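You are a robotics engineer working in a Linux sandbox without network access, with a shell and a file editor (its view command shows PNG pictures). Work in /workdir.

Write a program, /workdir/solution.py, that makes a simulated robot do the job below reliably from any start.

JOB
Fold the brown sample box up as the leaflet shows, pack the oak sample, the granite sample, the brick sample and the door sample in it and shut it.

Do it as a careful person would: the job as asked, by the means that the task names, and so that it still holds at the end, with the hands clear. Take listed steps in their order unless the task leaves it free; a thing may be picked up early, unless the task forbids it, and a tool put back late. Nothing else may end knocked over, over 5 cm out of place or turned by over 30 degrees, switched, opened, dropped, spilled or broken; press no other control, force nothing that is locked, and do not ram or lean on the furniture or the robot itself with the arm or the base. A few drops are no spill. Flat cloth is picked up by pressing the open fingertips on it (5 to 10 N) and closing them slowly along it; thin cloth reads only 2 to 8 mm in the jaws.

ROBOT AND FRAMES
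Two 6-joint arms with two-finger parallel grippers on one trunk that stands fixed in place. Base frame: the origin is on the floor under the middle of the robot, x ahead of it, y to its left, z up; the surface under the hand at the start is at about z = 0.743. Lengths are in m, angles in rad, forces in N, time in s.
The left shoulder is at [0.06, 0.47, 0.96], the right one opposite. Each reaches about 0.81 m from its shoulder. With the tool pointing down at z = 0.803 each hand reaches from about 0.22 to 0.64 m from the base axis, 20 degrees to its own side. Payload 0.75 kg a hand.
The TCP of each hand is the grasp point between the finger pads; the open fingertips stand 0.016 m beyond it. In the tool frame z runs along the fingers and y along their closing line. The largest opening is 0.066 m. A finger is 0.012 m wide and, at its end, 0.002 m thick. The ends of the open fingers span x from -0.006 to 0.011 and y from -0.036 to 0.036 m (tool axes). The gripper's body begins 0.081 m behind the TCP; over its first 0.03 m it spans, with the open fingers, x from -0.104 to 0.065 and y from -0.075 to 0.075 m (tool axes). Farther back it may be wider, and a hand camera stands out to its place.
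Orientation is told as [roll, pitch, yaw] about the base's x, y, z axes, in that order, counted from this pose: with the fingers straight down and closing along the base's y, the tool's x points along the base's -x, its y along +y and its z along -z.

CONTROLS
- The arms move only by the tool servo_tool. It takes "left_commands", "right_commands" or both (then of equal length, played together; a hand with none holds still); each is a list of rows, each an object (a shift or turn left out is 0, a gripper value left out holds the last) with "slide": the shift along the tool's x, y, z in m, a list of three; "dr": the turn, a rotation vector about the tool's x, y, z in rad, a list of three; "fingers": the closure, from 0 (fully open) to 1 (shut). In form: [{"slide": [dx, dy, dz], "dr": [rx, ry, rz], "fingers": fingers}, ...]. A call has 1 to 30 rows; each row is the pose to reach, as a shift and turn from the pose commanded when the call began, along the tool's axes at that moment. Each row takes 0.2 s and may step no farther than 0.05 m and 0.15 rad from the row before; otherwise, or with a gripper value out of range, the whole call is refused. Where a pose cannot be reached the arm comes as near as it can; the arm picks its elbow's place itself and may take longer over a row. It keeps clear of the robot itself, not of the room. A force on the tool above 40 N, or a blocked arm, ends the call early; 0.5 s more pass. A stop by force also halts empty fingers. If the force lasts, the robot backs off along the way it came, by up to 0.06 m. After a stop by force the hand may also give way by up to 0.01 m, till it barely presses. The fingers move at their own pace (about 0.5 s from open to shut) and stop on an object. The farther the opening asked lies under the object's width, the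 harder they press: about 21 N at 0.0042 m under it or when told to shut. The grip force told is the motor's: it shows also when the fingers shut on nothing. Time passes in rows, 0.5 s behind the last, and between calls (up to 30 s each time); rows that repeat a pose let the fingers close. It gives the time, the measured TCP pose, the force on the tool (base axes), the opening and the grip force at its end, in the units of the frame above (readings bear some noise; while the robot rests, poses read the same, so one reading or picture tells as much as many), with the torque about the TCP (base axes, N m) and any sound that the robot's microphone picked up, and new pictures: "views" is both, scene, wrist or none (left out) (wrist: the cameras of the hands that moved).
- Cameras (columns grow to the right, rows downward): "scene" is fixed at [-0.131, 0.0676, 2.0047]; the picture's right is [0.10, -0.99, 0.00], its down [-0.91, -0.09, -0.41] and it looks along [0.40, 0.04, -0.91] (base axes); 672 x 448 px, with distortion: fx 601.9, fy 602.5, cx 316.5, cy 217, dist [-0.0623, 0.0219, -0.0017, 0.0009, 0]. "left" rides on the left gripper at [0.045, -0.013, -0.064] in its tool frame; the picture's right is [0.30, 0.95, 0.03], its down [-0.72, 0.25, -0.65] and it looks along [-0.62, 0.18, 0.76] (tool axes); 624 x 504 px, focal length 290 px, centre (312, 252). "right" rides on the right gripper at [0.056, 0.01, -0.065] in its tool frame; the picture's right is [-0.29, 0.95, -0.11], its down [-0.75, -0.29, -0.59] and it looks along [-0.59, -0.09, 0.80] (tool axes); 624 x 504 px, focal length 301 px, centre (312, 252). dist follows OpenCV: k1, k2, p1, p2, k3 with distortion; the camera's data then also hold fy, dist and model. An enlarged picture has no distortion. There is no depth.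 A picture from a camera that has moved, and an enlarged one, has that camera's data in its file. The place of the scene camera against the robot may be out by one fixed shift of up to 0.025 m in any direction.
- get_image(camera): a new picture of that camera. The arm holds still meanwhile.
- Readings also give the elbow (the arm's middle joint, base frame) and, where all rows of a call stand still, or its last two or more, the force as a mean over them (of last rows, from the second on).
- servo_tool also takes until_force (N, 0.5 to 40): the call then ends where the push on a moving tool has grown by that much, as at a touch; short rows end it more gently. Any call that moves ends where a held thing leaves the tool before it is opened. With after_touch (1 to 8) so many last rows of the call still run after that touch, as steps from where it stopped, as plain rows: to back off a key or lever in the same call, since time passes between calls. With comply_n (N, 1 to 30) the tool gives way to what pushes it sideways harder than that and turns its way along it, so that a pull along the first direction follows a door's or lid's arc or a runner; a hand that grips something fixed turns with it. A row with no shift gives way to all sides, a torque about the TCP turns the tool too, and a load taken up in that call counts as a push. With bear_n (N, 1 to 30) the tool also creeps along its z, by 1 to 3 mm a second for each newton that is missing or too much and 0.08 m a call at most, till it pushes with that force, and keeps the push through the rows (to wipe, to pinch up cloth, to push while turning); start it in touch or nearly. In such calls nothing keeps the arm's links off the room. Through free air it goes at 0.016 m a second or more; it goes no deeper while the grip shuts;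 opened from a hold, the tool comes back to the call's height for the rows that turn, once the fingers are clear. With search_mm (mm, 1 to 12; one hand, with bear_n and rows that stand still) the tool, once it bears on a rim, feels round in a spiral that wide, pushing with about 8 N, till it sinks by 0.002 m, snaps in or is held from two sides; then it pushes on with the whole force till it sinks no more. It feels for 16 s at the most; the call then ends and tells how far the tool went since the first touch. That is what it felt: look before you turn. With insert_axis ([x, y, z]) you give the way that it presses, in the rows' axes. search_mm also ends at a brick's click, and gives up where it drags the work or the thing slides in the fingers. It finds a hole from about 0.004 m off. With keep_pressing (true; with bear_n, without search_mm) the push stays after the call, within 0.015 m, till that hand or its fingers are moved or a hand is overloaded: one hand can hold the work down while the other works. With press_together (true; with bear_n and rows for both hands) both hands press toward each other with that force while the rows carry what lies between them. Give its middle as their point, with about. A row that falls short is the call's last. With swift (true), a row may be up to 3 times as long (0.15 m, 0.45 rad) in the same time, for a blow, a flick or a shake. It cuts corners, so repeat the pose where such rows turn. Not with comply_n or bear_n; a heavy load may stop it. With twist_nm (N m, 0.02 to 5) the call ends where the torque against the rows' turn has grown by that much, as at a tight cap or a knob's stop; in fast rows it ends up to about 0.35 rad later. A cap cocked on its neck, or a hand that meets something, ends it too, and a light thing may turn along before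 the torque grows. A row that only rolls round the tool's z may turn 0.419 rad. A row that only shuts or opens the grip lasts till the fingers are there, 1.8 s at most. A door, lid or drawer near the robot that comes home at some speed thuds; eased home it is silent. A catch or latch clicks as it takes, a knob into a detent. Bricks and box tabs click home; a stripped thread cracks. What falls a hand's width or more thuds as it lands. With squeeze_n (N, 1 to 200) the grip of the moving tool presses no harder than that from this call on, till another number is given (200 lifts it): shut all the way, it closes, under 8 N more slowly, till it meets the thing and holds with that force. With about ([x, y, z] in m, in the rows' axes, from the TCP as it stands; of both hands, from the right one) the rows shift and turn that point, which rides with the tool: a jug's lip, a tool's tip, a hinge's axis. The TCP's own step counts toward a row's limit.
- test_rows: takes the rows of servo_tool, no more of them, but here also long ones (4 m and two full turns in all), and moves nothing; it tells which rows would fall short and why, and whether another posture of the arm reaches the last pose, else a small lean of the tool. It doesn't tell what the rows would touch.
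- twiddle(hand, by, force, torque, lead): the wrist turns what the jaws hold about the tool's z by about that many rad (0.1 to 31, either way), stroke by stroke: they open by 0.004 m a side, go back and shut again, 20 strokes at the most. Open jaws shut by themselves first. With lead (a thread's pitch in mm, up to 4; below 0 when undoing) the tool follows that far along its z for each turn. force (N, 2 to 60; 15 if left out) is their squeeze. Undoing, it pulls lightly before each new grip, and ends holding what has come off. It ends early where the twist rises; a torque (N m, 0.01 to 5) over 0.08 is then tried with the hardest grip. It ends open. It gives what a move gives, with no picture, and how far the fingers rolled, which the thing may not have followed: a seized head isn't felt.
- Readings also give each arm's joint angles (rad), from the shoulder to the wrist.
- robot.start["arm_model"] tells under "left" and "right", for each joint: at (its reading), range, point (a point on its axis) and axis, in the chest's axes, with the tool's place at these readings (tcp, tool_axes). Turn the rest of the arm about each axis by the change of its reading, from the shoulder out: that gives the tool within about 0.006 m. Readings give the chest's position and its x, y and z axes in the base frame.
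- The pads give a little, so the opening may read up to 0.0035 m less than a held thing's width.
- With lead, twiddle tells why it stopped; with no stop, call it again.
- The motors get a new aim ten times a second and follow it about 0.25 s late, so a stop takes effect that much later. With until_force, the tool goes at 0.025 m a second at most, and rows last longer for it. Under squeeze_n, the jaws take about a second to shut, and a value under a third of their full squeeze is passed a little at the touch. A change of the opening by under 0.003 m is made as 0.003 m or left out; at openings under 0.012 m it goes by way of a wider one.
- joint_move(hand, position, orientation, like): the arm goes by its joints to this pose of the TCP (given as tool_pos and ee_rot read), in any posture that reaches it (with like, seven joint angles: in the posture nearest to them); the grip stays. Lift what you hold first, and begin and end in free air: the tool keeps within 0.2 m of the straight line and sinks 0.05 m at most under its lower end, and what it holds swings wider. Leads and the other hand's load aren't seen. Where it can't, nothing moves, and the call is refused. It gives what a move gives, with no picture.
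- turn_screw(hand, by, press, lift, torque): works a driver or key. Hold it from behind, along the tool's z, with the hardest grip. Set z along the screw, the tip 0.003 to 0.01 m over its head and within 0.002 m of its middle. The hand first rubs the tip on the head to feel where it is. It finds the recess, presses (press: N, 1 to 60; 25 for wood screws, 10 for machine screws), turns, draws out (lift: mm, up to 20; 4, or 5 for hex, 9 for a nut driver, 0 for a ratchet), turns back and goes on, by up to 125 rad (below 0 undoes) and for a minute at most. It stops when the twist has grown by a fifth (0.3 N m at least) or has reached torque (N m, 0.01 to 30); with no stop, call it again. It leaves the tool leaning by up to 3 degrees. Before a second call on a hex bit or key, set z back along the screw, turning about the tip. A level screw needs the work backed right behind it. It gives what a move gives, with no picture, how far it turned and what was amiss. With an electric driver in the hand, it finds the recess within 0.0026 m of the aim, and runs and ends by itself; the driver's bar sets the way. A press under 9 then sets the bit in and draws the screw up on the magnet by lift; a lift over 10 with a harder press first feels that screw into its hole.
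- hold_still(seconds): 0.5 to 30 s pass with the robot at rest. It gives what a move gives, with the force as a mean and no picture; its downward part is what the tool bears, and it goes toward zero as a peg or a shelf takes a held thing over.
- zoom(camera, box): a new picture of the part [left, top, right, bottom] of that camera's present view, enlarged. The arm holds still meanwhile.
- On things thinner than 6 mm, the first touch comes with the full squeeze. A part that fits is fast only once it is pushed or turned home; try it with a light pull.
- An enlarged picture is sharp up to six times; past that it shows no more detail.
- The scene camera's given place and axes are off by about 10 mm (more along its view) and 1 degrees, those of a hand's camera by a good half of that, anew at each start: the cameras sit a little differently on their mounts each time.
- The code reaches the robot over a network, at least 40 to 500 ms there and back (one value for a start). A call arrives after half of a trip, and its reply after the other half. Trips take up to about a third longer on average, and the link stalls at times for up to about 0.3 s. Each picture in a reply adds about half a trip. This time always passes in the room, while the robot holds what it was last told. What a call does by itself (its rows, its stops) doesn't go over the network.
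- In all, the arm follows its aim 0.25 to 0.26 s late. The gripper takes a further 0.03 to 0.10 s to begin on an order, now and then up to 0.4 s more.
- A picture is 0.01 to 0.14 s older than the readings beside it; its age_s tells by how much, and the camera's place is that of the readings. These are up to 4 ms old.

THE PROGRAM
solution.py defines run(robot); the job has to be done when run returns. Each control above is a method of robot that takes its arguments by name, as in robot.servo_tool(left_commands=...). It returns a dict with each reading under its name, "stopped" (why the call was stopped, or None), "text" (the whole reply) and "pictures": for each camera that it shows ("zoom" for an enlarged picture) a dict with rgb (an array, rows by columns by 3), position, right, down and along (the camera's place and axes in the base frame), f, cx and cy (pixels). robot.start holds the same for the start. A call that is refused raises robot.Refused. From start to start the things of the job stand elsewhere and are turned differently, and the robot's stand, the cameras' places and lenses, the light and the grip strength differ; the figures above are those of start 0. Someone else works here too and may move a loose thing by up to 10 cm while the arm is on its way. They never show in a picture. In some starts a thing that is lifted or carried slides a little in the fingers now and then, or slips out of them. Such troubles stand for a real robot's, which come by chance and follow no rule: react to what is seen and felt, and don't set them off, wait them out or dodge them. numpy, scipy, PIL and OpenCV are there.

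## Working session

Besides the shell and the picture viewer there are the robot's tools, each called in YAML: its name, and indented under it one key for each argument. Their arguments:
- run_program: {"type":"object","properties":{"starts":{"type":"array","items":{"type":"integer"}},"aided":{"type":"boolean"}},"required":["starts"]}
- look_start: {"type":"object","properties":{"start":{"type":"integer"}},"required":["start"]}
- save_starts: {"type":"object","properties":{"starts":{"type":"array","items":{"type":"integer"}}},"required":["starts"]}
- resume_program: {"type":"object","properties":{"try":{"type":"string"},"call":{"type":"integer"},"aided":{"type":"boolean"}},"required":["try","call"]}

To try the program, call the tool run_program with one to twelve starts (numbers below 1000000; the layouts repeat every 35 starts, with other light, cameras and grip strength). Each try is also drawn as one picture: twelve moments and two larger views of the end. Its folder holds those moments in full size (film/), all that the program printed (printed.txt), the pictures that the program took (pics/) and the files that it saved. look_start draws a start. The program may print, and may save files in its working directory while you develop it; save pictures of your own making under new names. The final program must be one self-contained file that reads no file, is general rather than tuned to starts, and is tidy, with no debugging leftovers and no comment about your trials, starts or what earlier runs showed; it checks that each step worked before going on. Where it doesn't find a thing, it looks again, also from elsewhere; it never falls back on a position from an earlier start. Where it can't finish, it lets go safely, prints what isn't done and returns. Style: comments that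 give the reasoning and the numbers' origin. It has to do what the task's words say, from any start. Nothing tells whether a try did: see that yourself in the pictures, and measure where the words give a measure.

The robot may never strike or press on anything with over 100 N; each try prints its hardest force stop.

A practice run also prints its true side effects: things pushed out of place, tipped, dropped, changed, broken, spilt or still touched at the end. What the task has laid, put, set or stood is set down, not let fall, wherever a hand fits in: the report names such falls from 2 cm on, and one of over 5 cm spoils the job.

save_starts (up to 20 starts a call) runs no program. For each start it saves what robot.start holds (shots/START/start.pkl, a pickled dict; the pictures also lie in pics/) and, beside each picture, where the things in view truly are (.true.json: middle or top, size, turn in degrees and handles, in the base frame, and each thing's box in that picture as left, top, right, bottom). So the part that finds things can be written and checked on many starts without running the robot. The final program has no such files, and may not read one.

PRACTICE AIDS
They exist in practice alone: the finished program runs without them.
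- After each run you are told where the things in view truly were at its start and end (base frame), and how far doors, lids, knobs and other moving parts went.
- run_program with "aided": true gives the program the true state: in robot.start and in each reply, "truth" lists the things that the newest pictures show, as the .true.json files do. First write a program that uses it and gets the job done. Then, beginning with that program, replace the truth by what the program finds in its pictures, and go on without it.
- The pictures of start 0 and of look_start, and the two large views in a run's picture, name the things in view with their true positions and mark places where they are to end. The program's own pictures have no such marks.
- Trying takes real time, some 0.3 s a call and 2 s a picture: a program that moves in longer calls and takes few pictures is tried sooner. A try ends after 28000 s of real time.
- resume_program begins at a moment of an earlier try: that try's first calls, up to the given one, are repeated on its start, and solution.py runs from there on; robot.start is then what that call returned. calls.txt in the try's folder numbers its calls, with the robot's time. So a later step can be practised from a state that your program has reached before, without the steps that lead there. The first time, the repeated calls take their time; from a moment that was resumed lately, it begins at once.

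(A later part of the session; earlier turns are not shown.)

```bash
cd /workdir && cat src/p1_geometry.py src/p2_arm.py src/p3_things.py
```

```text
"""Fold the brown mailer box, pack the four samples in it and shut it.

The left hand does all the folding, in the leaflet's order, and packs; the right hand only brings over the
samples that lie beyond the left one's reach.  Before each step the box is measured anew, by fitting a hinged
model of it to pictures of the hand camera, and is slid to where the arm has room for that step.  After each
step it is measured again, and the step is repeated if it has not worked.

Lengths are in mm and forces in N.  Joint angles are in rad, all other angles in degrees.  A pose is a 4 x 4
matrix; a hand's pose is that of the middle between its fingertips.
"""
import re
from collections import namedtuple
from functools import partial
from itertools import product
from types import SimpleNamespace

import cv2
import numpy as np
from numpy.linalg import inv, norm
from scipy import ndimage
from scipy.optimize import least_squares
from scipy.spatial.transform import Rotation


class Setback(Exception):
    """A step went wrong in a way that a new look and a new try may put right."""


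class GiveUp(Exception):
    """The job cannot go on."""


# ---------------------------------------------------------------------------------------------------- geometry

X, Y, Z = np.eye(3)


def sin(degrees):
    return np.sin(np.radians(degrees))


def cos(degrees):
    return np.cos(np.radians(degrees))


def heading(v):
    return np.degrees(np.arctan2(v[1], v[0]))


def unit(v):
    return v / np.maximum(norm(v, axis=-1, keepdims=True), 1e-12)


def polar(radius, angle, aside=0.0):
    """The 2D point at this radius and angle, set aside toward the smaller angles."""
    return np.array([radius * cos(angle) + aside * sin(angle), radius * sin(angle) - aside * cos(angle)])


def pose(axes, point):
    T = np.eye(4)
    T[:3, :3], T[:3, 3] = axes, point
    return T


def shift(by):
    return pose(np.eye(3), by)


def raised(T, by):
    return shift(by * Z) @ T


def rotation(vector):
    return cv2.Rodrigues(np.array(vector, float))[0]


def turn(axis, angle, through=(0, 0, 0)):
    R = rotation(axis * np.radians(angle))
    return pose(R, through - R @ through)


def nudge(v):
    """The pose of a shift v[:3] and a rotation vector v[3:] (rad)."""
    return pose(rotation(v[3:6]), v[:3])


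def lying(places, z):
    """Poses on a level surface from rows of (x, y, yaw)."""
    x, y, yaw = np.moveaxis(np.asarray(places, float), -1, 0)
    T = np.zeros(x.shape + (4, 4)) + np.eye(4)
    T[..., 0, 0], T[..., 0, 1], T[..., 1, 0], T[..., 1, 1] = cos(yaw), -sin(yaw), sin(yaw), cos(yaw)
    T[..., 0, 3], T[..., 1, 3], T[..., 2, 3] = x, y, z
    return T


def moved(T, points):
    """Points (n x 3) under a pose or a stack of poses, or one point under one pose."""
    points = np.asarray(points, float)
    if points.ndim == 1:
        return T[:3, :3] @ points + T[:3, 3]
    return points @ np.swapaxes(T[..., :3, :3], -1, -2) + T[..., None, :3, 3]


def grid(*axes):
    return np.stack(np.meshgrid(*axes, indexing="ij"), -1).reshape(-1, len(axes)).astype(float)


def hand_pose(point, along=-Z, closing=Y):
    along = unit(np.asarray(along, float))
    closing = unit(np.asarray(closing) - along * np.dot(closing, along))
    return pose(np.column_stack([np.cross(closing, along), closing, along]), point)


def straight(A, B, step, swing):
    """Poses from just after A to B, at most step (mm) and swing (degrees) apart."""
    D = inv(A) @ B
    v = np.r_[D[:3, 3], Rotation.from_matrix(D[:3, :3]).as_rotvec()]
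    n = int(max(norm(v[:3]) / step, np.degrees(norm(v[3:])) / swing)) + 1
    return [A @ nudge(v * k / n) for k in range(1, n + 1)]
# -------------------------------------------------------------------------------------------------------- arms

# Link lengths and joint ranges as robot.start["arm_model"] tells them.  The joints are counted here as waist,
# shoulder, elbow, forearm roll, wrist pitch and wrist roll, all zero with the forearm and the hand level.
SHOULDER = {"left": np.array([60, 469.8, 960]), "right": np.array([60, -470.2, 960])}
UPPER_ARM, FOREARM, HAND = np.array([59.55, 0, 300]), 300.0, 215.74
TIP_BEYOND_TCP, WIDEST = 16.0, 66.0
LOWEST = np.array([-3.054, -1.815, -1.536, -3.054, -1.832, -3.054])
HIGHEST = np.array([3.054, 1.221, 1.536, 3.054, 2.199, 3.054])
HAND_LEVEL = np.array([[0, 0, 1.0], [0, 1, 0], [-1, 0, 0]])
HAND_DOWN = np.diag([-1.0, 1, -1])
# The hand's outline in its own frame: the open fingers, their rail, what stands out to either side, the wrist.
HAND_OUTLINE = np.concatenate([grid([0], (-36, 36), [0]), grid((-24, 24), (-50, 50), [-60]),
                               grid((-22, 22), (-75, 75), (-88, -127)), grid([65], (-25, 25), (-78, -127)),
                               grid([-104], (-22, 22), (-115, -150)), grid((-35, 35), (-35, 35), (-170, -245))])
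# The same as balls of 33 mm radius, for the gap between the two hands.
HAND_BALLS = np.concatenate([grid([0], [0], range(-245, -30, 30)), grid([0], (-50, -25, 25, 50), [-105]),
                             grid((25, 45), [0], [-100]), grid((-30, -55, -85), [0], [-132])])
# How the soft joints follow, from commands compared with readings: their stiffness (N m/rad), their droop under
# the arm's weight (rad/N m) and the lag that friction leaves (rad, the shoulder's growing with its load).
STIFFNESS = np.array([43, 265, 227, 78, 37, 10.4])
DROOP = np.array([0, 2.1, 2.5, 9, 3, 0]) / 1e3
FRICTION, FRICTION_BY_LOAD = np.array([2, 3.7, 7, 2.5, 3.7, 3]) / 1e3, np.array([0, 1.15, 0, 0, 0, 0]) / 1e3

# One point of a hand's way: its pose, its opening (None: as it is), how hard it is to press down and, if it has
# lifted a large part of the box there, the box's corners.
Way = namedtuple("Way", "pose width press box", defaults=(None, 0.0, None))


def chain(side, q):
    """The hand's pose, and a point on each joint's axis and that axis."""
    waist = rotation(Z * q[0])
    upper = waist @ rotation(Y * q[1])
    fore = upper @ rotation(Y * q[2]) @ rotation(X * q[3])
    hand = fore @ rotation(Y * q[4]) @ rotation(X * q[5])
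    shoulder = SHOULDER[side]
    elbow = shoulder + upper @ UPPER_ARM
    wrist = elbow + FOREARM * fore[:, 0]
    return (pose(hand @ HAND_LEVEL, wrist + HAND * hand[:, 0]),
            np.array([shoulder, shoulder, elbow, wrist, wrist, wrist]),
            np.array([Z, waist[:, 1], waist[:, 1], fore[:, 0], fore[:, 1], hand[:, 0]]))


def posture(side, T):
    """Joint angles for a pose or a stack of poses, elbow up.  Out of reach, the arm comes out stretched."""
    wrist = T[..., :3, 3] - HAND * T[..., :3, 2] - SHOULDER[side]
    upper, kink = norm(UPPER_ARM), np.arctan2(UPPER_ARM[0], UPPER_ARM[2])
    far = np.clip(norm(wrist, axis=-1), 50, upper + FOREARM - 1)
    waist = np.arctan2(wrist[..., 1], wrist[..., 0])
    shoulder = (np.arctan2(norm(wrist[..., :2], axis=-1), wrist[..., 2]) - kink
                - np.arccos((upper ** 2 + far ** 2 - FOREARM ** 2) / (2 * upper * far)))
    elbow = np.pi / 2 + kink - np.arccos((upper ** 2 + FOREARM ** 2 - far ** 2) / (2 * upper * FOREARM))
    fore = Rotation.from_euler("ZY", np.stack([waist, shoulder + elbow], -1).reshape(-1, 2)).inv().as_matrix()
    M = fore.reshape(waist.shape + (3, 3)) @ T[..., :3, :3] @ HAND_LEVEL.T
    return np.stack([waist, shoulder, elbow, np.arctan2(M[..., 1, 0], -M[..., 2, 0]),
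                     np.arccos(np.clip(M[..., 0, 0], -1, 1)), np.arctan2(M[..., 0, 1], M[..., 0, 2])], -1)


def loads(side, q):
    """Joint torques (N m) from the arm's own weight, and from one newton along x, y and z at the fingertips."""
    T, points, axes = chain(side, q)

    def per_newton(at, last_joint):
        return np.cross(axes, at - points) * (np.arange(6) <= last_joint)[:, None] / 1e3

    # Weights (N) and their places, estimated from the size of the links.
    weights = [(7.75, points[1] + 0.7 * (points[2] - points[1]), 1),
               (7.16, points[2] + 0.62 * (points[3] - points[2]), 2),
               (1.13, points[3] + 47 * T[:3, 2], 4), (8.34, points[3] + 110 * T[:3, 2] - 12 * T[:3, 0], 5)]
    return sum(w * per_newton(at, joint) @ -Z for w, at, joint in weights), per_newton(T[:3, 3], 5)


def camera_pose(picture):
    axes = np.column_stack([picture["right"], picture["down"], picture["along"]])
    return pose(Rotation.from_matrix(axes).as_matrix(), 1e3 * np.array(picture["position"]))


class Arm:
    """One arm, moved in true poses: what the readings miss and what the soft joints lose is made up for."""

    # The error of the readings is told by each joint's offset (rad) and bend under load (rad/N m), and by the
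    # camera's shift and turn on its mount.  These are their likely sizes, from the robot's description.
    ERROR_SIZE = np.r_[[0.03, 0.03, 0.03, 0.08, 0.05, 0.05], [0.003] * 6, [5.0] * 3, [0.01] * 3]

    def __init__(self, robot, side):
        self.robot, self.side, self.reply = robot, side, robot.start
        self.error = np.zeros(18)
        self.mount = inv(self.read()) @ camera_pose(robot.start["pictures"][side])
        self.heard, self.squeeze = "", 200
        self.card_colour = self.table_colour = None
        self.restart()

    def restart(self):
        """Go on from where the arm is.  Rows count from the commanded pose, which can only be estimated."""
        self.q = posture(self.side, self.read())
        # Which way each joint last went, and what the readings have shown to be wanting in angle and in force.
        self.drift, self.trim, self.surplus = np.zeros(6), np.zeros(6), np.zeros(3)
        self.command, self.command_known = self.order(), False

    def reading(self, name):
        return np.array(self.reply[f"{self.side}_{name}"])

    def read(self):
        axes = Rotation.from_euler("xyz", self.reading("ee_rot")).as_matrix() @ HAND_DOWN
        return pose(axes, 1e3 * self.reading("tool_pos")) @ shift(TIP_BEYOND_TCP * Z)

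    def opening(self):
        return 1e3 * float(self.reading("opening"))

    def true(self, q):
        return chain(self.side, q + self.error[:6] + self.error[6:12] * loads(self.side, q)[0])[0]

    def joints(self, T):
        q = posture(self.side, T) - self.error[:6]
        return np.clip(q - self.error[6:12] * loads(self.side, q)[0], LOWEST + 0.03, HIGHEST - 0.03)

    def at(self):
        return self.true(posture(self.side, self.read()))

    def aim(self):
        return self.true(self.q)

    def camera(self, q):
        return self.true(q) @ self.mount @ nudge(self.error[12:])

    def friction(self):
        return FRICTION + FRICTION_BY_LOAD * abs(loads(self.side, self.q)[0])

    def order(self, press=0.0):
        """The pose of the TCP to command so that the joints come to rest at self.q and the hand presses down."""
        weight, lever = loads(self.side, self.q)
        give = lever @ (self.surplus * min(press / 10, 1) - press * Z) / STIFFNESS
        q = self.q - DROOP * weight + self.friction() * self.drift + self.trim + give
        return chain(self.side, q)[0] @ shift(-TIP_BEYOND_TCP * Z)

    def follow(self, ways, pace=25.0, planted=False, holding=False, **options):
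        """Move through the ways, pace mm a row at most.  A planted hand stands still on the table, where
        an allowance for friction would only add to its force."""
        rows, last, here = [], self.command, self.aim()
        for way in ways:
            for T in straight(here, way.pose, pace, 5.5):
                q = self.joints(T)
                # Friction swings round within about 3 mrad; a trim holds only near where it was found.
                self.drift = np.zeros(6) if planted else np.clip(self.drift + (q - self.q) / 0.003, -1, 1)
                self.trim *= 0 if planted else np.exp(-abs(q - self.q) / 0.1)
                self.q = q
                rows += [(C, way.width) for C in straight(last, self.order(way.press), pace + 4, 8)]
                last = rows[-1][0]
            here = way.pose
        self.play(rows, holding, **options)

    def play(self, rows, holding=False, **options):
        while rows:
            batch, back = [], inv(self.command)
            for C, width in rows[:30]:
                D = back @ C
                batch.append({"slide": (D[:3, 3] / 1e3).tolist(),
                              "dr": Rotation.from_matrix(D[:3, :3]).as_rotvec().tolist()})
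                if width is not None:
                    batch[-1]["fingers"] = float(np.clip(1 - width / WIDEST, 0, 1))
            self.reply = self.robot.servo_tool(**{self.side + "_commands": batch}, squeeze_n=self.squeeze,
                                               **options)
            self.heard += " ".join(re.findall(r"heard:.*", self.reply["text"]))
            stopped = self.reply["stopped"]
            short = [float(m) for m in re.findall(r"short by ([\d.]+) m", self.reply["text"])]
            if stopped or max(short, default=0) > 0.004:
                self.restart()
                if holding or "held thing left" not in str(stopped):
                    raise Setback(stopped or "a pose was out of reach")
                # Card that slides out of the fingers is part of several folds: go on from that row.
                rows = rows[min(int(re.search(r"row (\d+)", stopped)[1]), len(rows) - 1):]
                rows[:1] = [(C, rows[0][1]) for C in straight(self.command, rows[0][0], 30, 8)]
            else:
                self.command, rows = rows[len(batch) - 1][0], rows[30:]
                self.command_known &= not short

    def move(self, T, width=None, press=0.0, **options):
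        self.follow([Way(T, width, press)], **options)

    def bear(self, ways, least, most, per_call=2, **options):
        """Follow the ways in short calls, and keep the pressing force within bounds.  Left alone it is up to
        10 N off; sideways, up to 5 N of the reading is the joints' friction."""
        for k in range(0, len(ways), per_call):
            self.follow(ways[k:k + per_call], **options)
            force = self.reading("ft_force")
            excess = force - np.clip(force, (-5, -5, least), (5, 5, most))
            self.surplus = np.clip(self.surplus + (0.5, 0.5, 0.8) * excess, -14, 14)

    def keep_height(self, ways, press):
        """Follow the ways in short calls, pressing as hard as it takes to keep the fingertips down on them."""
        for k in range(0, len(ways), 4):
            self.follow([way._replace(press=press) for way in ways[k:k + 4]])
            press = np.clip(press + 1.2 * (self.at() - self.aim())[2, 3], 0, 25)  # The arm gives 1 mm to 1.2 N.

    def rise(self, by, **options):
        self.move(raised(self.aim(), by), **options)

    def let_go(self, width, back):
        """Open the fingers and draw them back along themselves."""
        self.follow([Way(self.aim(), width)] * 3 + [Way(self.aim() @ shift(-back * Z))], pace=12)

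    def fingers(self, width):
        self.play([(self.command, width)] * 3)

    def settle(self, within=1.5, holding=False):
        """Take out what friction has left between the aim and the readings."""
        for _ in range(7):
            if norm(self.at()[:3, 3] - self.aim()[:3, 3]) < within:
                break
            lead = self.friction() * self.drift + self.trim + self.q - posture(self.side, self.read())
            self.drift = np.clip(lead / self.friction(), -1, 1)
            self.trim = np.clip(lead - self.friction() * self.drift, -0.02, 0.02)
            self.play([(self.order(), None)] * 2, holding)

    def travel(self, T, height, width=None, holding=False):
        """Go up till the whole hand is above this height, across, and down to T."""
        A, B = (raised(P, max(0, height - moved(P, HAND_OUTLINE)[:, 2].min())) for P in (self.aim(), T))
        if not self.command_known:
            # A move by the joints names its pose outright, so the commanded pose is known from then on.
            self.move(A)
            self.reply = self.robot.joint_move(
                hand=self.side, position=(self.command[:3, 3] / 1e3).tolist(),
                orientation=Rotation.from_matrix(self.command[:3, :3] @ HAND_DOWN).as_euler("xyz").tolist())
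            self.command_known = True
        # The hand turns as evenly moving joints would turn it, which keeps the wrist within its ranges.
        qa, qb = self.joints(A), self.joints(B)
        n = int(max(abs(qb - qa).sum() / 0.2, norm(B[:3, 3] - A[:3, 3]) / 24)) + 2
        across = [pose(self.true(q)[:3, :3], p)
                  for q, p in zip(np.linspace(qa, qb, n), np.linspace(A[:3, 3], B[:3, 3], n))]
        self.surplus = np.zeros(3)
        # After a fast move the arm needs two more rows to catch up.
        self.follow([Way(A)] + [Way(P, width) for P in across[1:] + [T] * 3], holding=holding)
# ------------------------------------------------------------------------------------------------------ things

CARD = 3.0
Panel = namedtuple("Panel", "parent crease width pieces")


def die_cut():
    """The blank as measured in enlarged pictures.  Its frame lies under the middle of the bottom, with y toward
    the lid and x toward the side that is farther from the robot.  A crease's frame has x across the panel and z
    out of its inner face; a panel is made of convex pieces, each given by the corners of both its faces."""
    panels = {}

    def add(name, parent, at, outward, width, *pieces):
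        solids = [np.array([(x, y, z) for x, y in piece for z in (0, CARD)], float) for piece in pieces]
        panels[name] = Panel(parent, lying([*at, heading(outward)], CARD / 2), width, solids)

    def mirrored(half, m=-1):
        return [(m * x, y) for x, y in half]

    def whole(*half):
        return list(half) + mirrored(half)

    tab = [(36, -196), (38, -199), (69, -199), (71, -196)]
    # The box lies on its bottom or on its back wall and lid, so both hinge on the crease between them.
    add("bottom", None, (0, 81.5), -Y, 163, whole((96.5, -81.5), (96.5, 81.5)))
    add("front wall", "bottom", (0, -81.5), -Y, 55, whole((96.5, -81.5), (98.3, -87), (98.3, -136.5)))
    add("wall top", "front wall", (0, -136.5), -Y, 7, whole((94, -136.5), (94, -143.5)))
    add("inner wall", "wall top", (0, -143.5), -Y, 52.5, whole((94, -143.5), (91, -196)), tab, mirrored(tab))
    add("back wall", None, (0, 81.5), Y, 55.1, whole((96.5, 81.5), (97, 136.6)))
    add("lid", "back wall", (0, 136.6), Y, 152, whole((92, 136.6), (92, 288.5)))
    add("tuck", "lid", (0, 288.5), Y, 45.9, whole((87.5, 288.5), (76, 334.4)))
    for side, m in (("far", 1), ("near", -1)):
        add(f"{side} side", "bottom", (m * 96.5, 0), m * X, 55.5,
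            mirrored([(96.5, -78.3), (152, -78.3), (152, 78.3), (96.5, 78.3)], m))
        add(f"{side} front ear", f"{side} side", (m * 125, -78.3), -Y, 59.9,
            mirrored([(100, -78.3), (100, -138.2), (140, -138.2), (150, -118.2), (150, -78.3)], m))
        add(f"{side} back ear", f"{side} side", (m * 125, 78.3), Y, 58.5,
            mirrored([(100, 78.3), (100, 136.8), (140, 136.8), (150, 116.8), (150, 78.3)], m))
        add(f"{side} wing", "lid", (m * 91.5, 228), m * X, 47.9,
            mirrored([(91.5, 142), (102, 143.6), (111.4, 149.9), (120.4, 160), (130.1, 174.5), (139.4, 192.8),
                      (139.4, 262.8), (91.5, 281.2)], m))
    return panels


PANELS = die_cut()
CREASES = list(PANELS)
# The leaflet on its stand, measured in the scene pictures: half its width, and how far its top edge lies behind
# and above its foot.
LEAFLET_HALF, LEAFLET_BACK, LEAFLET_UP = 205.0, 150.0, 255.0


class Thing:
    """Something on the table.  Its values are x, y and yaw, then whatever else its shape depends on."""

    def __init__(self, values, z):
        self.values, self.z = np.array(values, float), z

    @property
    def pose(self):
        return lying(self.values[:3], self.z)

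    def changed(self, values):
        return type(self)(values, self.z)

    def corners(self):
        return moved(self.pose, np.concatenate(self.solids()))


class Box(Thing):
    """The box, with the angle of each crease; box[name] is that angle."""

    def __getitem__(self, name):
        return self.values[3 + CREASES.index(name)]

    def __setitem__(self, name, angle):
        self.values[3 + CREASES.index(name)] = angle

    def folded(self, angles):
        other = self.changed(self.values)
        for name, angle in angles.items():
            other[name] = angle
        return other

    def frames(self):
        frames = {None: np.eye(4)}
        for (name, panel), angle in zip(PANELS.items(), self.values[3:]):
            frames[name] = frames[panel.parent] @ turn(panel.crease[:3, 1], -angle, panel.crease[:3, 3])
        return frames

    def crease(self, name):
        """The frame of a panel's crease, as it lies on the panel's parent."""
        return self.pose @ self.frames()[PANELS[name].parent] @ PANELS[name].crease

    def solids(self):
        return [moved(F, piece) for name, F in self.frames().items() if name for piece in PANELS[name].pieces]

    def part(self, name):
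        """One panel as a thing by itself."""
        return SimpleNamespace(pose=self.pose, solids=lambda: [moved(self.frames()[name], PANELS[name].pieces[0])])


class Sample(Thing):
    """A sample, with its length, width and thickness."""

    USUAL = (68.0, 45.0, 20.5)

    def solids(self):
        return [grid((-0.5, 0.5), (-0.5, 0.5), (0, 1)) * self.values[3:]]


class Leaflet(Thing):
    """The leaflet; its frame lies in the middle of its foot, with x pointing under it."""

    def solids(self):
        return [np.array([(x, y, z) for x, z in ((0, 0), (LEAFLET_BACK, LEAFLET_UP))
                          for y in (-LEAFLET_HALF, LEAFLET_HALF)])]
```

```bash
cd /workdir && cat src/p4_vision.py src/p5_finding.py src/p6_room.py; cat dev/harness.py build.py lg py
```

```text
# ------------------------------------------------------------------------------------------------------ vision

# One open finger in the hand's frame, with some margin, as it shows in the hand cameras.
FINGER = np.array([(x, y, z) for half, thick, z in ((10, 5, 3), (29, 22, -60))
                   for x in (3 - half, 3 + half) for y in (-2.5, thick)], float)
# The robot's platform, from the pictures and from where the robot refuses to go: front edge, top and underside.
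PLATFORM_FRONT, PLATFORM_TOP, PLATFORM_UNDER = 173.0, 837.0, 785.0


class View:
    """A picture and where it was taken.  `evidence` tells for each pixel whether it shows the thing sought (1),
    something else (-1) or nothing of use (0)."""

    def __init__(self, picture, eye):
        self.lens = {key: value for key, value in picture.items() if key != "rgb"}
        self.eye = eye
        # The added 6 grey levels keep the colour of nearly black pixels from being noise.
        self.rgb = cv2.GaussianBlur(np.asarray(picture["rgb"], np.float32), (0, 0), 0.7) + 6
        self.clear = np.pad(np.ones(np.subtract(self.rgb.shape[:2], 4), np.float32), 2)
        self.evidence = np.zeros_like(self.clear)

    def pixels(self, points):
        P = (points - self.eye[:3, 3]) @ self.eye[:3, :3]
        x, y = (P[..., k] / np.maximum(P[..., 2], 3) for k in (0, 1))
        if self.lens.get("dist") is not None:
            k1, k2, p1, p2, k3 = self.lens["dist"]
            r = np.minimum(x * x + y * y, 2)
            gain = 1 + r * (k1 + r * (k2 + r * k3))
            x, y = x * gain + 2 * p1 * x * y + p2 * (r + 2 * x * x), y * gain + p1 * (r + 2 * y * y) + 2 * p2 * x * y
        f = self.lens["f"]
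        return np.stack([self.lens["cx"] + f * x, self.lens["cy"] + self.lens.get("fy", f) * y], -1) - 0.5

    def value(self, image, points):
        """An image's values where the points show; its border stands for everything beyond it."""
        uv = np.clip(self.pixels(points) + 0.5, 0, np.array(image.shape[1::-1]) - 1).astype(int)
        return image[uv[..., 1], uv[..., 0]]

    def hide(self, solid):
        cv2.fillConvexPoly(self.clear, cv2.convexHull(self.pixels(solid).astype(np.int32)), 0)

    def rays(self):
        """The direction in which each pixel looks, distortion aside."""
        rows, columns = np.indices(self.clear.shape) + 0.5
        return np.dstack([columns - self.lens["cx"], rows - self.lens["cy"],
                          np.full(rows.shape, self.lens["f"])]) @ self.eye[:3, :3].T

    def hide_platform(self):
        rays = self.rays()
        reach = (PLATFORM_TOP - self.eye[2, 3]) / np.minimum(rays[..., 2], -1e-3)
        self.clear[self.eye[0, 3] + reach * rays[..., 0] < PLATFORM_FRONT] = 0

    def warmth(self):
        return (self.rgb[..., 0] - self.rgb[..., 2]) / self.rgb.sum(-1)

    def colours_round(self, box):
        """The colours of the card and of the table: the warmest and the coldest that are common near the box."""
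        around = moved(box.pose, grid(range(-180, 181, 10), range(-220, 341, 10), [CARD]))
        around = around[self.value(self.clear, around) > 0]
        if len(around) < 100:
            raise Setback("the box is out of sight")
        colours = self.value(self.rgb, around)[np.argsort(self.value(self.warmth(), around))]
        return [np.median(colours[int(a * len(colours)):int(b * len(colours))], 0)
                for a, b in ((0.8, 0.9), (0.02, 0.1))]

    def seek_card(self, card):
        """Card is told by how much redder than blue it is.  In light and shade that stays within 0.03 of its
        usual value, while floor, paper and table lie 0.12 to 0.3 below it."""
        self.evidence = np.clip((self.warmth() - (card[0] - card[2]) / card.sum() + 0.08) / 0.05, -1, 1) * self.clear

    def seek_samples(self, table, z):
        """Against the table's colour, oak and brick are 1.3 redder and the door 0.3 greener, in logarithms of the
        channels' ratios.  The grey granite is told by its speckles, which are under 6 mm wide."""
        def disc(mm):
            size = 2 * int(mm * self.lens["f"] / (self.eye[2, 3] - z) / 2) + 1
            return cv2.getStructuringElement(cv2.MORPH_ELLIPSE, (size, size))

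        tint, light = np.log(self.rgb / table), np.log(self.rgb.sum(-1) + 200)  # The 200 tame the grain in shadow.
        speckle = cv2.morphologyEx(light, cv2.MORPH_CLOSE, disc(6)) - cv2.morphologyEx(light, cv2.MORPH_OPEN, disc(6))
        unlike = np.maximum.reduce([tint @ (1, 0, -1) / 0.8, tint @ (-0.5, 1, -0.5) / 0.18, speckle / 0.11])
        unlike = cv2.morphologyEx(unlike.astype(np.float32) * self.clear, cv2.MORPH_CLOSE, disc(12))
        self.evidence = np.clip(2.5 * (unlike - 1), -1, 1) * self.clear


class Outline:
    """Points on the outline that a thing shows to a camera, each bound to the edge on which it lies."""

    def __init__(self, view, thing, spacing):
        solids, eye = thing.solids(), moved(inv(thing.pose), view.eye[:3, 3])
        corners = np.concatenate(solids)
        # The thing is cast from the camera on the table, which works for corners behind the lens as well.
        cast = eye[:2] + (corners[:, :2] - eye[:2]) * (eye[2] / np.maximum(eye[2] - corners[:, 2:], 5))
        covered, first, found = np.zeros((1600, 1600), np.uint8), 0, []
        for solid in solids:
            hull = first + cv2.convexHull(cast[first:first + len(solid)].astype(np.float32), returnPoints=False)[:, 0]
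            cv2.fillConvexPoly(covered, np.round(cast[hull] + 800).astype(np.int32), 1)
            for a, b in zip(hull, np.roll(hull, -1)):
                n = int(min(norm(corners[b] - corners[a]), norm(cast[b] - cast[a])) / spacing + 0.3)
                found += [(a, b, (k + 0.5) / n) for k in range(n)]
            first += len(solid)
        a, b, share = np.array(found).T
        a, b, share = a.astype(int), b.astype(int), share[:, None]
        outward = unit(cast[b] - cast[a]) @ [[0, -1], [1, 0]]
        free = np.ones(len(a), bool)
        for gap in (1.8, 5):  # The slits between panels are narrower than 5 mm and do not count.
            x, y = np.clip(cast[a] + share * (cast[b] - cast[a]) + gap * outward + 800.5, 0, 1599).astype(int).T
            free &= covered[y, x] == 0
        self.a, self.b, self.share = a[free], b[free], share[free]
        self.outward = np.pad(outward[free], ((0, 0), (0, 1)))

    def points(self, thing):
        corners = np.concatenate(thing.solids())
        return corners[self.a] + self.share * (corners[self.b] - corners[self.a])


def match(views, thing, places, margin):
    """For each place, the length of outline that has the thing inside and none of it outside, at this margin,
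    less the length of which that is not so."""
    total = np.zeros(len(places))
    for view in views:
        outline = Outline(view, thing, 1.5 * margin)
        points, step = outline.points(thing), margin * outline.outward
        for k in range(0, len(places), 2000):
            T = lying(places[k:k + 2000], thing.z)
            inside, outside = (view.value(view.evidence, moved(T, points + d)) for d in (-step, step))
            total[k:k + 2000] += 1.5 * margin * np.minimum(inside, -outside).sum(1)
    return total


def search(views, thing, reach, swing, step, turn_step):
    """The thing at its best place within reach (mm) and swing (degrees) of its present one."""
    def both_ways(most, by):
        return by * np.arange(-round(most / by), round(most / by) + 1)

    places = thing.values[:3] + grid(both_ways(reach, step), both_ways(reach, step), both_ways(swing, turn_step))
    return thing.changed(np.r_[places[match(views, thing, places, step).argmax()], thing.values[3:]])


def edges_near(view, points, outward, reach):
    """Where the evidence falls off within reach (pixels) of each outline point: the pixel, the edge's normal, and
    whether the point is in sight and whether an edge was found."""
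    at = view.pixels(points)
    along = unit(view.pixels(points + 0.1 * np.cross(Z, outward)) - at)
    normal = view.pixels(points + 0.1 * outward) - at
    normal = unit(normal - along * (normal * along).sum(1, keepdims=True))
    steps = np.arange(-reach - 3, reach + 3.1, 0.5)
    line = at[:, None] + steps[:, None] * normal[:, None]
    profile, clear = (ndimage.map_coordinates(image, [line[..., 1], line[..., 0]], order=1)
                      for image in (view.evidence, view.clear))
    fall = np.minimum(profile[:, :-12], -profile[:, 12:])
    crosses = (profile[:, 6:-6] > 0) & (profile[:, 7:-5] <= 0)
    best = (fall * crosses * (1 - 0.5 * (steps[6:-6] / reach) ** 2)).argmax(1)
    each = np.arange(len(best))
    before, after = profile[each, best + 6], profile[each, best + 7]
    offset = steps[best + 6] + 0.5 * np.clip(before / np.maximum(before - after, 1e-6), 0, 1)
    in_sight = clear[:, len(steps) // 2 - 6:len(steps) // 2 + 7].min(1) > 0.5
    return at + offset[:, None] * normal, normal, in_sight, in_sight & ((fall * crosses)[each, best] > 0.25)


Fit = namedtuple("Fit", "thing eyes information points share")


def refine(views, thing, freedom, eye_freedom, reaches=(12, 8, 5, 3)):
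    """Fit the thing's values and the cameras' poses to the edges in the pictures.  The freedoms tell how far
    each may well be off.  The result tells how many outline points, and which share of them, lie on an edge."""
    n, eyes = len(thing.values), [view.eye for view in views]
    sigma = np.maximum(np.r_[freedom, np.tile(np.repeat(eye_freedom, 3), len(views))], 1e-6)
    x = np.zeros(len(sigma))
    for reach in reaches:
        now = thing.changed(thing.values + x[:n])
        varied = [now.changed(now.values + 0.01 * e) for e in np.eye(n)]
        slopes, misses, sighted = [], [], 0
        for k, view in enumerate(views):
            own = slice(n + 6 * k, n + 6 * k + 6)
            view.eye = eyes[k] @ nudge(x[own])
            outline = Outline(view, now, 4)
            points = moved(now.pose, outline.points(now))
            edge, normal, in_sight, found = edges_near(view, points, outline.outward @ now.pose[:3, :3].T, reach)
            at, slope = view.pixels(points), np.zeros((len(points), len(x)))
            for j, other in enumerate(varied):
                slope[:, j] = ((view.pixels(moved(other.pose, outline.points(other))) - at) * normal).sum(1) / 0.01
            for j, e in enumerate(np.eye(6)):
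                view.eye = eyes[k] @ nudge(x[own] + 1e-4 * e)
                slope[:, own.start + j] = ((view.pixels(points) - at) * normal).sum(1) / 1e-4
            view.eye = eyes[k]
            slopes.append(slope[found])
            misses.append(((edge - at) * normal).sum(1)[found])
            sighted += in_sight.sum()
        J, miss, step = np.concatenate(slopes), np.concatenate(misses), np.zeros(len(x))
        for scale in np.geomspace(reach, max(0.8, reach / 6), 6):  # Edges of other things lose their weight.
            weight = 1 / (1 + ((miss - J @ step) / scale) ** 2) ** 2
            information = J.T @ (J * weight[:, None]) + np.diag(sigma ** -2)
            step = np.linalg.solve(information, J.T @ (weight * miss) - x / sigma ** 2)
        x += step
    good = int((abs(miss - J @ step) < 1.5).sum())
    return Fit(thing.changed(thing.values + x[:n]), [eye @ nudge(v) for eye, v in zip(eyes, x[n:].reshape(-1, 6))],
               information, good, good / max(sighted, 1))
def hand_view(arm, picture):
    """The view of a hand camera, with its own fingers and the robot's platform left out."""
    q = posture(arm.side, camera_pose(picture) @ inv(arm.mount))
    view = View(picture, arm.camera(q))
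    for side in (-1, 1):
        view.hide(moved(arm.true(q), (FINGER + arm.opening() / 2 * Y) * (1, side, 1)))
    view.hide_platform()
    return view


# A hand camera's view of the flat blank: the joint readings, the camera's pose in the blank's frame as the
# picture alone tells it, and the matrix that weighs an error of that pose.
Sighting = namedtuple("Sighting", "arm q view eye weight")


def sighting_of(blank, arm, view):
    """Readings may be 6 degrees off, which is some 50 mm on the table, so the blank is first searched for."""
    view.seek_card(view.colours_round(blank)[0])
    near = search([view], search([view], blank, 80, 12, 8, 3), 12, 4, 3, 1)
    fit = refine([view], near, 0 * near.values, (30, 0.1), reaches=(24, 16, 12, 8, 5, 3))
    if fit.points < 60 or fit.share < 0.7:
        return None
    # However well the picture fits, the arm's model is good to about 0.5 mm and 0.002 rad only.
    doubt = inv(fit.information[-6:, -6:]) + np.diag(np.repeat((0.5, 0.002), 3)) ** 2
    q = posture(arm.side, camera_pose(view.lens) @ inv(arm.mount))
    return Sighting(arm, q, view, inv(fit.thing.pose) @ fit.eyes[0], np.linalg.cholesky(inv(doubt)).T)


def calibrate(arms, sightings, touches, blank):
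    """Set the arms' errors so that all sightings agree on one place of the blank, and return it at that place.
    Touches are joint readings of the first arm with its fingertips on the blank."""
    def misfit(x):
        for arm, error in zip(arms, x[4:].reshape(len(arms), -1)):
            arm.error = error
        off = [inv(lying(x[:3], x[3]) @ s.eye) @ s.arm.camera(s.q) for s in sightings]
        seen = [s.weight @ np.r_[E[:3, 3], cv2.Rodrigues(E[:3, :3])[0][:, 0]] for s, E in zip(sightings, off)]
        felt = [(arms[0].true(q)[2, 3] - x[3] - CARD) / 0.3 for q in touches]
        return np.concatenate(seen + [felt, x[4:] / size[4:]])

    size = np.r_[20, 20, 2, 20, np.tile(Arm.ERROR_SIZE, len(arms))]
    x = np.concatenate([blank.values[:3], [blank.z]] + [arm.error for arm in arms])
    x = least_squares(misfit, x, x_scale=size, loss="soft_l1", f_scale=3, max_nfev=8).x
    if abs(misfit(x)).max() > 15:  # Sightings of a blank that lies still agree to some 5 times their doubt.
        raise Setback("the box was moved during the calibration")
    return Box(np.r_[x[:3], blank.values[3:]], x[3])


def contrast(view, part):
    """The length of a panel's outline that shows as a change of shade, less some for that which does not."""
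    outline = Outline(view, part, 3)
    sides = [moved(part.pose, outline.points(part) + d * outline.outward) for d in (-1.5, 1.5)]
    change = norm(np.log(view.value(view.rgb, sides[0]) / view.value(view.rgb, sides[1])), axis=1)
    return 3 * (np.minimum(change / 0.25, 1) - 0.45) @ view.value(view.clear, sides[1])


def measure(views, box, unsure, reach, swing):
    """Fit the box to the views.  One unsure crease may be at any angle; several are near their given ones."""
    def agreement(other, name):
        return (match(views, other, other.values[None, :3], 2.5)[0]
                + sum(contrast(view, other.part(name)) for view in views))

    def fitted(other, reaches):
        # Any folded crease may have given a little, but a new angle is taken only if it shows to 1 degree.
        fit = refine(views, other, np.r_[5, 5, 2, 6 * (other.values[3:] > 3)], (1, 0.003), reaches)
        unclear = np.diag(inv(fit.information))[3:len(other.values)] > 1
< truncated lines 262-342 >
... toward the smaller angles."""
    back, out = np.array([cos(direction), 0, sin(direction)]), np.array([sin(direction), 0, -cos(direction)])
    return crease @ hand_pose(np.array([point[0], along, point[1]]) - offset * out,
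                              -back * cos(style.lean) - Y * sin(style.lean), style.flip * out)


def sweep(make, keys, n=8):
    """Ways made from rows of values, with n even steps from each row to the next."""
    rows = [keys[0]] + [row for a, b in zip(keys, keys[1:]) for row in np.linspace(a, b, n + 1)[1:]]
    return [make(*row) for row in rows]


def forearm_gap(arm, poses, points):
    """For each hand pose, how far its set of points is from the forearm, which is some 70 mm thick."""
    q = posture(arm.side, poses)
    elbow = SHOULDER[arm.side] + Rotation.from_euler("ZY", q[:, :2]).apply(UPPER_ARM)
    along = unit(poses[:, :3, 3] - HAND * poses[:, :3, 2] - elbow)[:, None]
    points = points - elbow[:, None]
    return norm(points - along * np.clip((points * along).sum(-1, keepdims=True), 0, FOREARM), axis=-1).min(-1) - 35


def hands_gap(poses, others):
    """For each of the other hand's poses, how far it stays from a hand that goes through the given ones."""
    return norm(moved(others, HAND_BALLS)[:, :, None] - moved(poses, HAND_BALLS).reshape(-1, 3), axis=-1).min((1, 2)) - 66


class Room:
    """What the hands and the box have to keep clear of, and how far the table is known to reach."""

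    def __init__(self, blank):
        # The blank's rim may stand out a little over the table's edge.
        self.z, self.samples, self.ground = blank.z, [], 0.9 * blank.corners()[:, :2] + 0.1 * blank.values[:2]
        self.bears(self.ground)
        # Till it is found, the leaflet is taken to stand right behind the blank.
        self.leaflet = Leaflet([*moved(blank.pose, 165 * X)[:2], blank.values[2]], blank.z)

    def bears(self, points):
        """The table is convex, so it reaches at least round all that has been seen to stand on it."""
        self.ground = cv2.convexHull(np.r_[self.ground, points[:, :2]].astype(np.float32))[:, 0].astype(float)

    def footing(self, points):
        """How far points are within the known table."""
        inward = unit(np.roll(self.ground, -1, 0) - self.ground) @ [[0, 1], [-1, 0]]
        return (points[..., :2] @ inward.T - (self.ground * inward).sum(1)).min(-1)

    def gap(self, points):
        """How far points are, at least, from the platform, the arms' feet, the leaflet and the samples."""
        x, y, z = np.moveaxis(points, -1, 0)
        gaps = [np.maximum(x - PLATFORM_FRONT, np.maximum(z - PLATFORM_TOP, PLATFORM_UNDER - z)),
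                np.maximum(np.hypot(x - SHOULDER["left"][0], abs(y) - SHOULDER["left"][1]) - 120, abs(z - 910) - 90)]
        x, y, z = np.moveaxis(moved(inv(self.leaflet.pose), points), -1, 0)
        before = (z * LEAFLET_BACK - x * LEAFLET_UP) / np.hypot(LEAFLET_BACK, LEAFLET_UP)
        gaps.append(np.maximum(before, np.maximum(abs(y) - LEAFLET_HALF, z - LEAFLET_UP)))
        for sample in self.samples:
            gaps.append((abs(moved(inv(sample.pose), points)) - sample.values[3:] * (0.5, 0.5, 1)).max(-1))
        return np.minimum.reduce(gaps)

    def leeway(self, arm, poses):
        """By how much a row of hand poses, or each of a stack of such rows, could be off before the hand comes
        within 10 mm of something or a joint leaves its easy range.  A radian counts as 150 mm."""
        q = posture(arm.side, poses) - arm.error[:6]
        swing = abs(np.diff(q, axis=-2)).max((-1, -2), initial=0)
        joints = np.minimum(np.minimum(q - EASY_LOW, EASY_HIGH - q).min((-1, -2)), 1.8 - swing)
        points = moved(poses, HAND_OUTLINE)
        on_table = points[..., 2:, 2].min((-1, -2)) < self.z + 6
        return np.minimum(150 * joints, self.gap(points).min((-1, -2)) - 10) - 100 * on_table

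    def standing(self, places, points):
        """The like for points of the box, in its own frame, with the box at these places."""
        bottom, points = (moved(lying(places, self.z), p) for p in (PANELS["bottom"].pieces[0], points))
        return np.minimum(self.gap(points).min(-1) - 8, self.footing(bottom).min(-1) + 10)

    def choose(self, arm, box, plan, leans, can_turn, other_needs):
        """The place of the box and the style that leave a step the most leeway, and that leeway.  Beyond 15 mm
        more is no better; then it counts not to lean the hand and not to move the box, or not far."""
        def rim(corners):
            return moved(local, np.linspace(corners[:-2:2], corners[2::2], 3, endpoint=False).reshape(-1, 3))

        def some(ways):
            return [ways[k] for k in sorted(set(np.linspace(0, len(ways) - 1, 13).round().astype(int)))]

        here, local, shape = box.values[:3], inv(box.pose), box.corners()
        lifted = {k: rim(way.box) for k, way in enumerate(some(plan(box, Style(0, 1)))) if way.box is not None}
        yaws = range(-48, 49, 8) if can_turn else here[2:]
        places = np.r_[[here], grid(range(290, 531, 15), range(100, 521, 20), yaws)]
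        room = np.minimum.reduce([self.standing(places, points) for points in [rim(shape), *lifted.values()]])
        for share in (0.25, 0.5, 0.75):  # The way there may be as tight as the present place.
            passing = self.standing(here + share * (places - here), rim(shape))
            room -= 100 * (passing < min(passing[0], 0) - 1)
        keep = (room > -8) | (np.arange(len(room)) == 0)
        places, room, options = places[keep], room[keep], []
        boxes = lying(places, self.z)
        other_leeway = other_needs(boxes)
        effort = np.r_[0, 9 + 0.02 * norm((places - here)[1:] * (1, 1, 5), axis=1)]
        for style in map(Style._make, product(leans, (1, -1))):
            ways = some(plan(box, style))
            poses = boxes[:, None] @ local @ np.array([way.pose for way in ways])
            pressing = moved(poses[:, [way.press > 0 for way in ways]], HAND_OUTLINE[:2])
            leeway = np.minimum.reduce(
                [room, other_leeway(style), self.leeway(arm, poses), self.footing(pressing).min((-1, -2), initial=99)]
                + [forearm_gap(arm, poses[:, k], moved(boxes, points)) for k, points in lifted.items()])
            worth = np.minimum(3 * leeway, np.minimum(leeway, 15)) - 0.35 * abs(style.lean) - effort
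            options.append((worth.max(), places[worth.argmax()], style, leeway[worth.argmax()]))
        return max(options, key=lambda option: option[0])[1:]
"""Development wrapper: logs calls, truth and states; resumes from saved states."""
import sys, pickle, glob, time, traceback, functools, copy
import numpy as np
np.set_printoptions(precision=1,suppress=True,linewidth=220)
P=None
def _proxy(): return P
SHORT={'bottom':'b','front wall':'fw','wall top':'wt','inner wall':'iw','back wall':'bw','lid':'l','tuck':'lf','far side':'rs','near side':'ls','far front ear':'rfe','near front ear':'lfe','far back ear':'rbe','near back ear':'lbe','far wing':'rlw','near wing':'llw'}
class Proxy:
    def __init__(s,robot): s.r=robot; s.start=robot.start; s.n=0; s.log=[]; s.truth={}; s.ang={}; s.last=robot.start; s.fmax=0; s.txt=open('log.txt','w'); s.states=[]; s.meas=[]; s.depth=0
    def __reduce__(s): return _proxy,()
    def say(s,*a): a=[{k:round(v) for k,v in x.items() if abs(v)>1} if isinstance(x,dict) else x for x in a]; print(s.n,'%.0fs'%s.last['t'],' '*s.depth,*a,file=s.txt,flush=True)
    def __getattr__(s,name):
        if name.startswith('__'): raise AttributeError(name)
        f=getattr(s.r,name)
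        if name=='Refused': return f
        def call(**kw):
            try: r=f(**kw)
            except s.r.Refused as e: s.say('REFUSED',name,str(e)[:200]); raise
            s.n+=1
            if 'left_tool_pos' in r: s.last=r; s.fmax=max(s.fmax,np.linalg.norm(r['left_ft_force']))
            e={k:v for k,v in r.items() if k!='pictures'}; e['call']=name; e['n']=s.n; e['pictures']={c:{k:v for k,v in p.items() if k!='rgb'} for c,p in r.get('pictures',{}).items()}
            for c,p in r.get('pictures',{}).items(): p['id']=(s.n,c)
            if hasattr(s,'job'): e['at']=s.job.left.aim(); e['st']={h:(a.command.copy(),a.q.copy(),a.drift.copy(),kw.get(h+'_commands',[None])[-1],len(kw.get(h+'_commands',[]))) for h in ('left','right') for a in [getattr(s.job,h)]}
            s.log.append(e)
            for o in r.get('truth') or []:
                s.truth[o['name']]=o
                if 'now' in o: s.ang[''.join(w[0] for w in o['name'].split()[3:])]=o['now']
            if r.get('stopped'): s.say('STOP',r['stopped'][:110])
            for l in r['text'].split('\n'):
                if 'heard' in l or 'reach' in l: s.say('!',l[:170])
            return r
        return call
def fmt(a):
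    if isinstance(a,(float,np.floating)): return '%.1f'%a
    if isinstance(a,np.ndarray) and a.shape==(4,4): return str(a[:3,3].round())
    if hasattr(a,'values') and not callable(a.values): return str(a.values[:3].round())
    if callable(a): return ''
    if isinstance(a,(tuple,list)): return ' '.join(map(fmt,a))
    return str(a)[:40]
def state(job):
    b=job.box; T=P.truth.get('brown sample box'); L=P.__dict__.setdefault('shown',{}); o=[]
    for n,k in SHORT.items():
        v=(b[n],P.ang.get(k,np.nan))
        if max(abs(np.nan_to_num(np.subtract(v,L.get(n,(0,0))))))>2: L[n]=np.nan_to_num(v); o.append('%s=%.0f/%.0f'%(k,*v))
    return ' '.join(['%.0f %.0f %.1f'%tuple(b.values[:3])]+(['(d%.0f,%.0f,%.0f t%s)'%(*(b.values[:3]-[T['centre'][0]*1e3,T['centre'][1]*1e3,T['yaw']]),T.get('tilt'))] if T else [])+o).replace('/nan','')
def nearest(s):
    o=[(np.linalg.norm(np.array(o['centre'][:2])*1e3-s.values[:2]),n,o) for n,o in P.truth.items() if n.endswith('sample') and 'goal' not in n]
    if not o: return ''
    d,n,o=min(o,key=lambda x:x[0]); return '%s d%s %.0f size%s'%(n[:5],(s.values[:2]-np.array(o['centre'][:2])*1e3).round(),(s.values[2]-o['yaw']+90)%180-90,np.array(o.get('size',0))*1e3) if d<40 else '-'
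def instrument(M):
    def traced(cls,name,after=None,before=True):
        f=getattr(cls,name,None)
        if f is None: return
        @functools.wraps(f)
        def g(*a,**k):
            if before: P.say(name,fmt([getattr(x,'side',x) for x in a[1:]])); P.depth+=1
            try: r=f(*a,**k)
            except M.Setback as e:
                if not hasattr(e,'told'): e.told=1; P.say('SETBACK in',name,str(e)[:100])
                raise
            finally: P.depth-=before
            if after: after(r,*a)
            return r
        setattr(cls,name,g)
    def looked(r,job,*a): P.say('look',state(job),'n%d %.2f F%.0f'%(P.fit.points,P.fit.share,P.fmax)); P.fmax=0; keep()
    def measured(r,views,box,*a): P.fit=r; P.meas.append(dict(n=P.n,views=[(v.lens,v.eye,np.packbits(v.clear>0)) for v in views],box=(box.values.copy(),box.z),args=a,out=r.thing.values.copy(),ang=dict(P.ang),truth=dict(P.truth)))
    for n in [n for c in M.Job.__mro__[:-1] for n,f in vars(c).items() if callable(f) and n[0]!='_' and n not in ('steps','pinch','expect','rests','rest_gaps','free_round','release','reach_for','handle','let_creep','lean_share','work','park','travel','picture','scene','view_from','look','hover','handles','make_room','approach','for_samples','samples_in','sight_blank','touch_blank','find_blank','attempt')]: traced(M.Job,n)
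    traced(M.Job,'look',looked,False); traced(M,'measure',measured,False)
    traced(M,'in_place',lambda r,*a:r<.8 and P.say('in_place %.2f'%r),False)
    traced(M,'fit_sample',lambda r,*a:P.say('sample',r.thing.values,r.points,'%.2f'%r.share,M.is_sample(r),nearest(r.thing)),False)
    traced(M.Arm,'bear',lambda r,*a:None,False)
    traced(M.Room,'choose',lambda r,*a:P.say('choose',r[0].round(),*r[1],'lee %.0f'%r[2]),False)
    traced(M,'sighting_of',lambda r,*a:r or P.say('no sighting'),False)
    traced(M,'find_leaflet',lambda r,*a:P.say('leaflet',fmt(r)),False)
def keep():
    j=copy.copy(P.job)
    for k in ('sightings','scene_view'): j.__dict__.pop(k,None)
    P.states.append((P.n,P.last['t'],np.array(P.last['left_tool_pos']),P.step,pickle.dumps(j),dict(P.ang)))
def main(M,until=99,extra=None,step=None):
    instrument(M)
    def run(robot):
        global P; P=Proxy(robot); P.step=0; t0=time.time()
        if robot.start['t']<.5: P.job=M.Job(P)
        else:
            for f in sorted(glob.glob('/workdir/runs/*/states.pkl'))[::-1]:
                m=[s for s in pickle.load(open(f,'rb')) if abs(robot.start['t']-s[1])<1.5 and abs(s[2]-robot.start['left_tool_pos']).max()<.002]
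                if m: P.n,_,_,P.step,j,P.ang=m[-1]; P.job=pickle.loads(j); break
        for k,v in vars(M.Job(P)).items() if 'left' in robot.start.get('pictures',{}) and 'right' in robot.start['pictures'] else dict(outcomes=[{}],packed=[],carried=None).items(): P.job.__dict__.setdefault(k,v)
        if step is not None: P.step=step
        try:
            for P.step,f in list(enumerate(P.job.steps()))[P.step:until]:
                if P.n: keep()
                P.job.attempt(f) if hasattr(P.job,'attempt') else f()
            P.step=max(P.step,min(until,len(P.job.steps()))); keep()
            if extra: extra(P.job,P)
            P.say('DONE',state(P.job))
        except Exception: P.say('FAILED',[(f.name,f.lineno) for f in traceback.extract_tb(sys.exc_info()[2]) if f.name!='g'][-5:],repr(sys.exc_info()[1])[:300])
        finally:
            P.say('real %.0fs cpu %.0fs'%(time.time()-t0,time.process_time()))
            for n in ('log','states','meas'): pickle.dump(getattr(P,n),open(n+'.pkl','wb'))
    return run
import glob,sys
open('/workdir/dev/sol.py','w').write('\n\n'.join(open(f).read() for f in sorted(glob.glob('/workdir/src/p*.py'))))
#!/usr/bin/env python3
"""lg RUN [from call] [drop pattern]: compact log"""
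import sys,glob,re
r=sys.argv[1]; a=int(sys.argv[2]) if len(sys.argv)>2 else 0; drop=sys.argv[3] if len(sys.argv)>3 else 'sample |choose|fold_|leaflet|survey|steady|let_go|raise_front|lock_front|no sighting'
for d in sorted(glob.glob('/workdir/runs/'+r) or glob.glob('/workdir/runs/'+r+'_*')):
    o=[]
    for l in open(d+'/log.txt'):
        w=l.split()
        if not w[0].isdigit() or int(w[0])<a or re.search(drop,l) and not re.search('SETBACK|FAILED',l): continue
        t=' '.join(w[2:]); t=re.sub(r'STOP stopped in row \d+ \(\w+ hand\): the held thing.*','left!',t); t=re.sub(r'stopped in row \d+ \((\w+) hand\): the force on the tool passed its limit at (\d+).*',r'force \1 \2',t)
        t=re.sub(r' \(d[-\d,]+ t0\)| n\d+','',t); t=re.sub(r'(\d)\.\d\b',r'\1',t).replace('. ',' ').replace('.]',']')
        o.append(('\n' if o and o[-1].startswith('@') else '')+('@'+w[0]+' ' if re.match('look|SETB|FAIL|DONE',t) else '')+t.replace('look ','',1 if t.startswith('look') else 0))
    print('==',d.split('/')[-1]); print('; '.join(o).replace('; \n','\n'))
#!/bin/sh
cd /workdir; python3 build.py; PYTHONPATH=dev:$PYTHONPATH python3 "$@"
```

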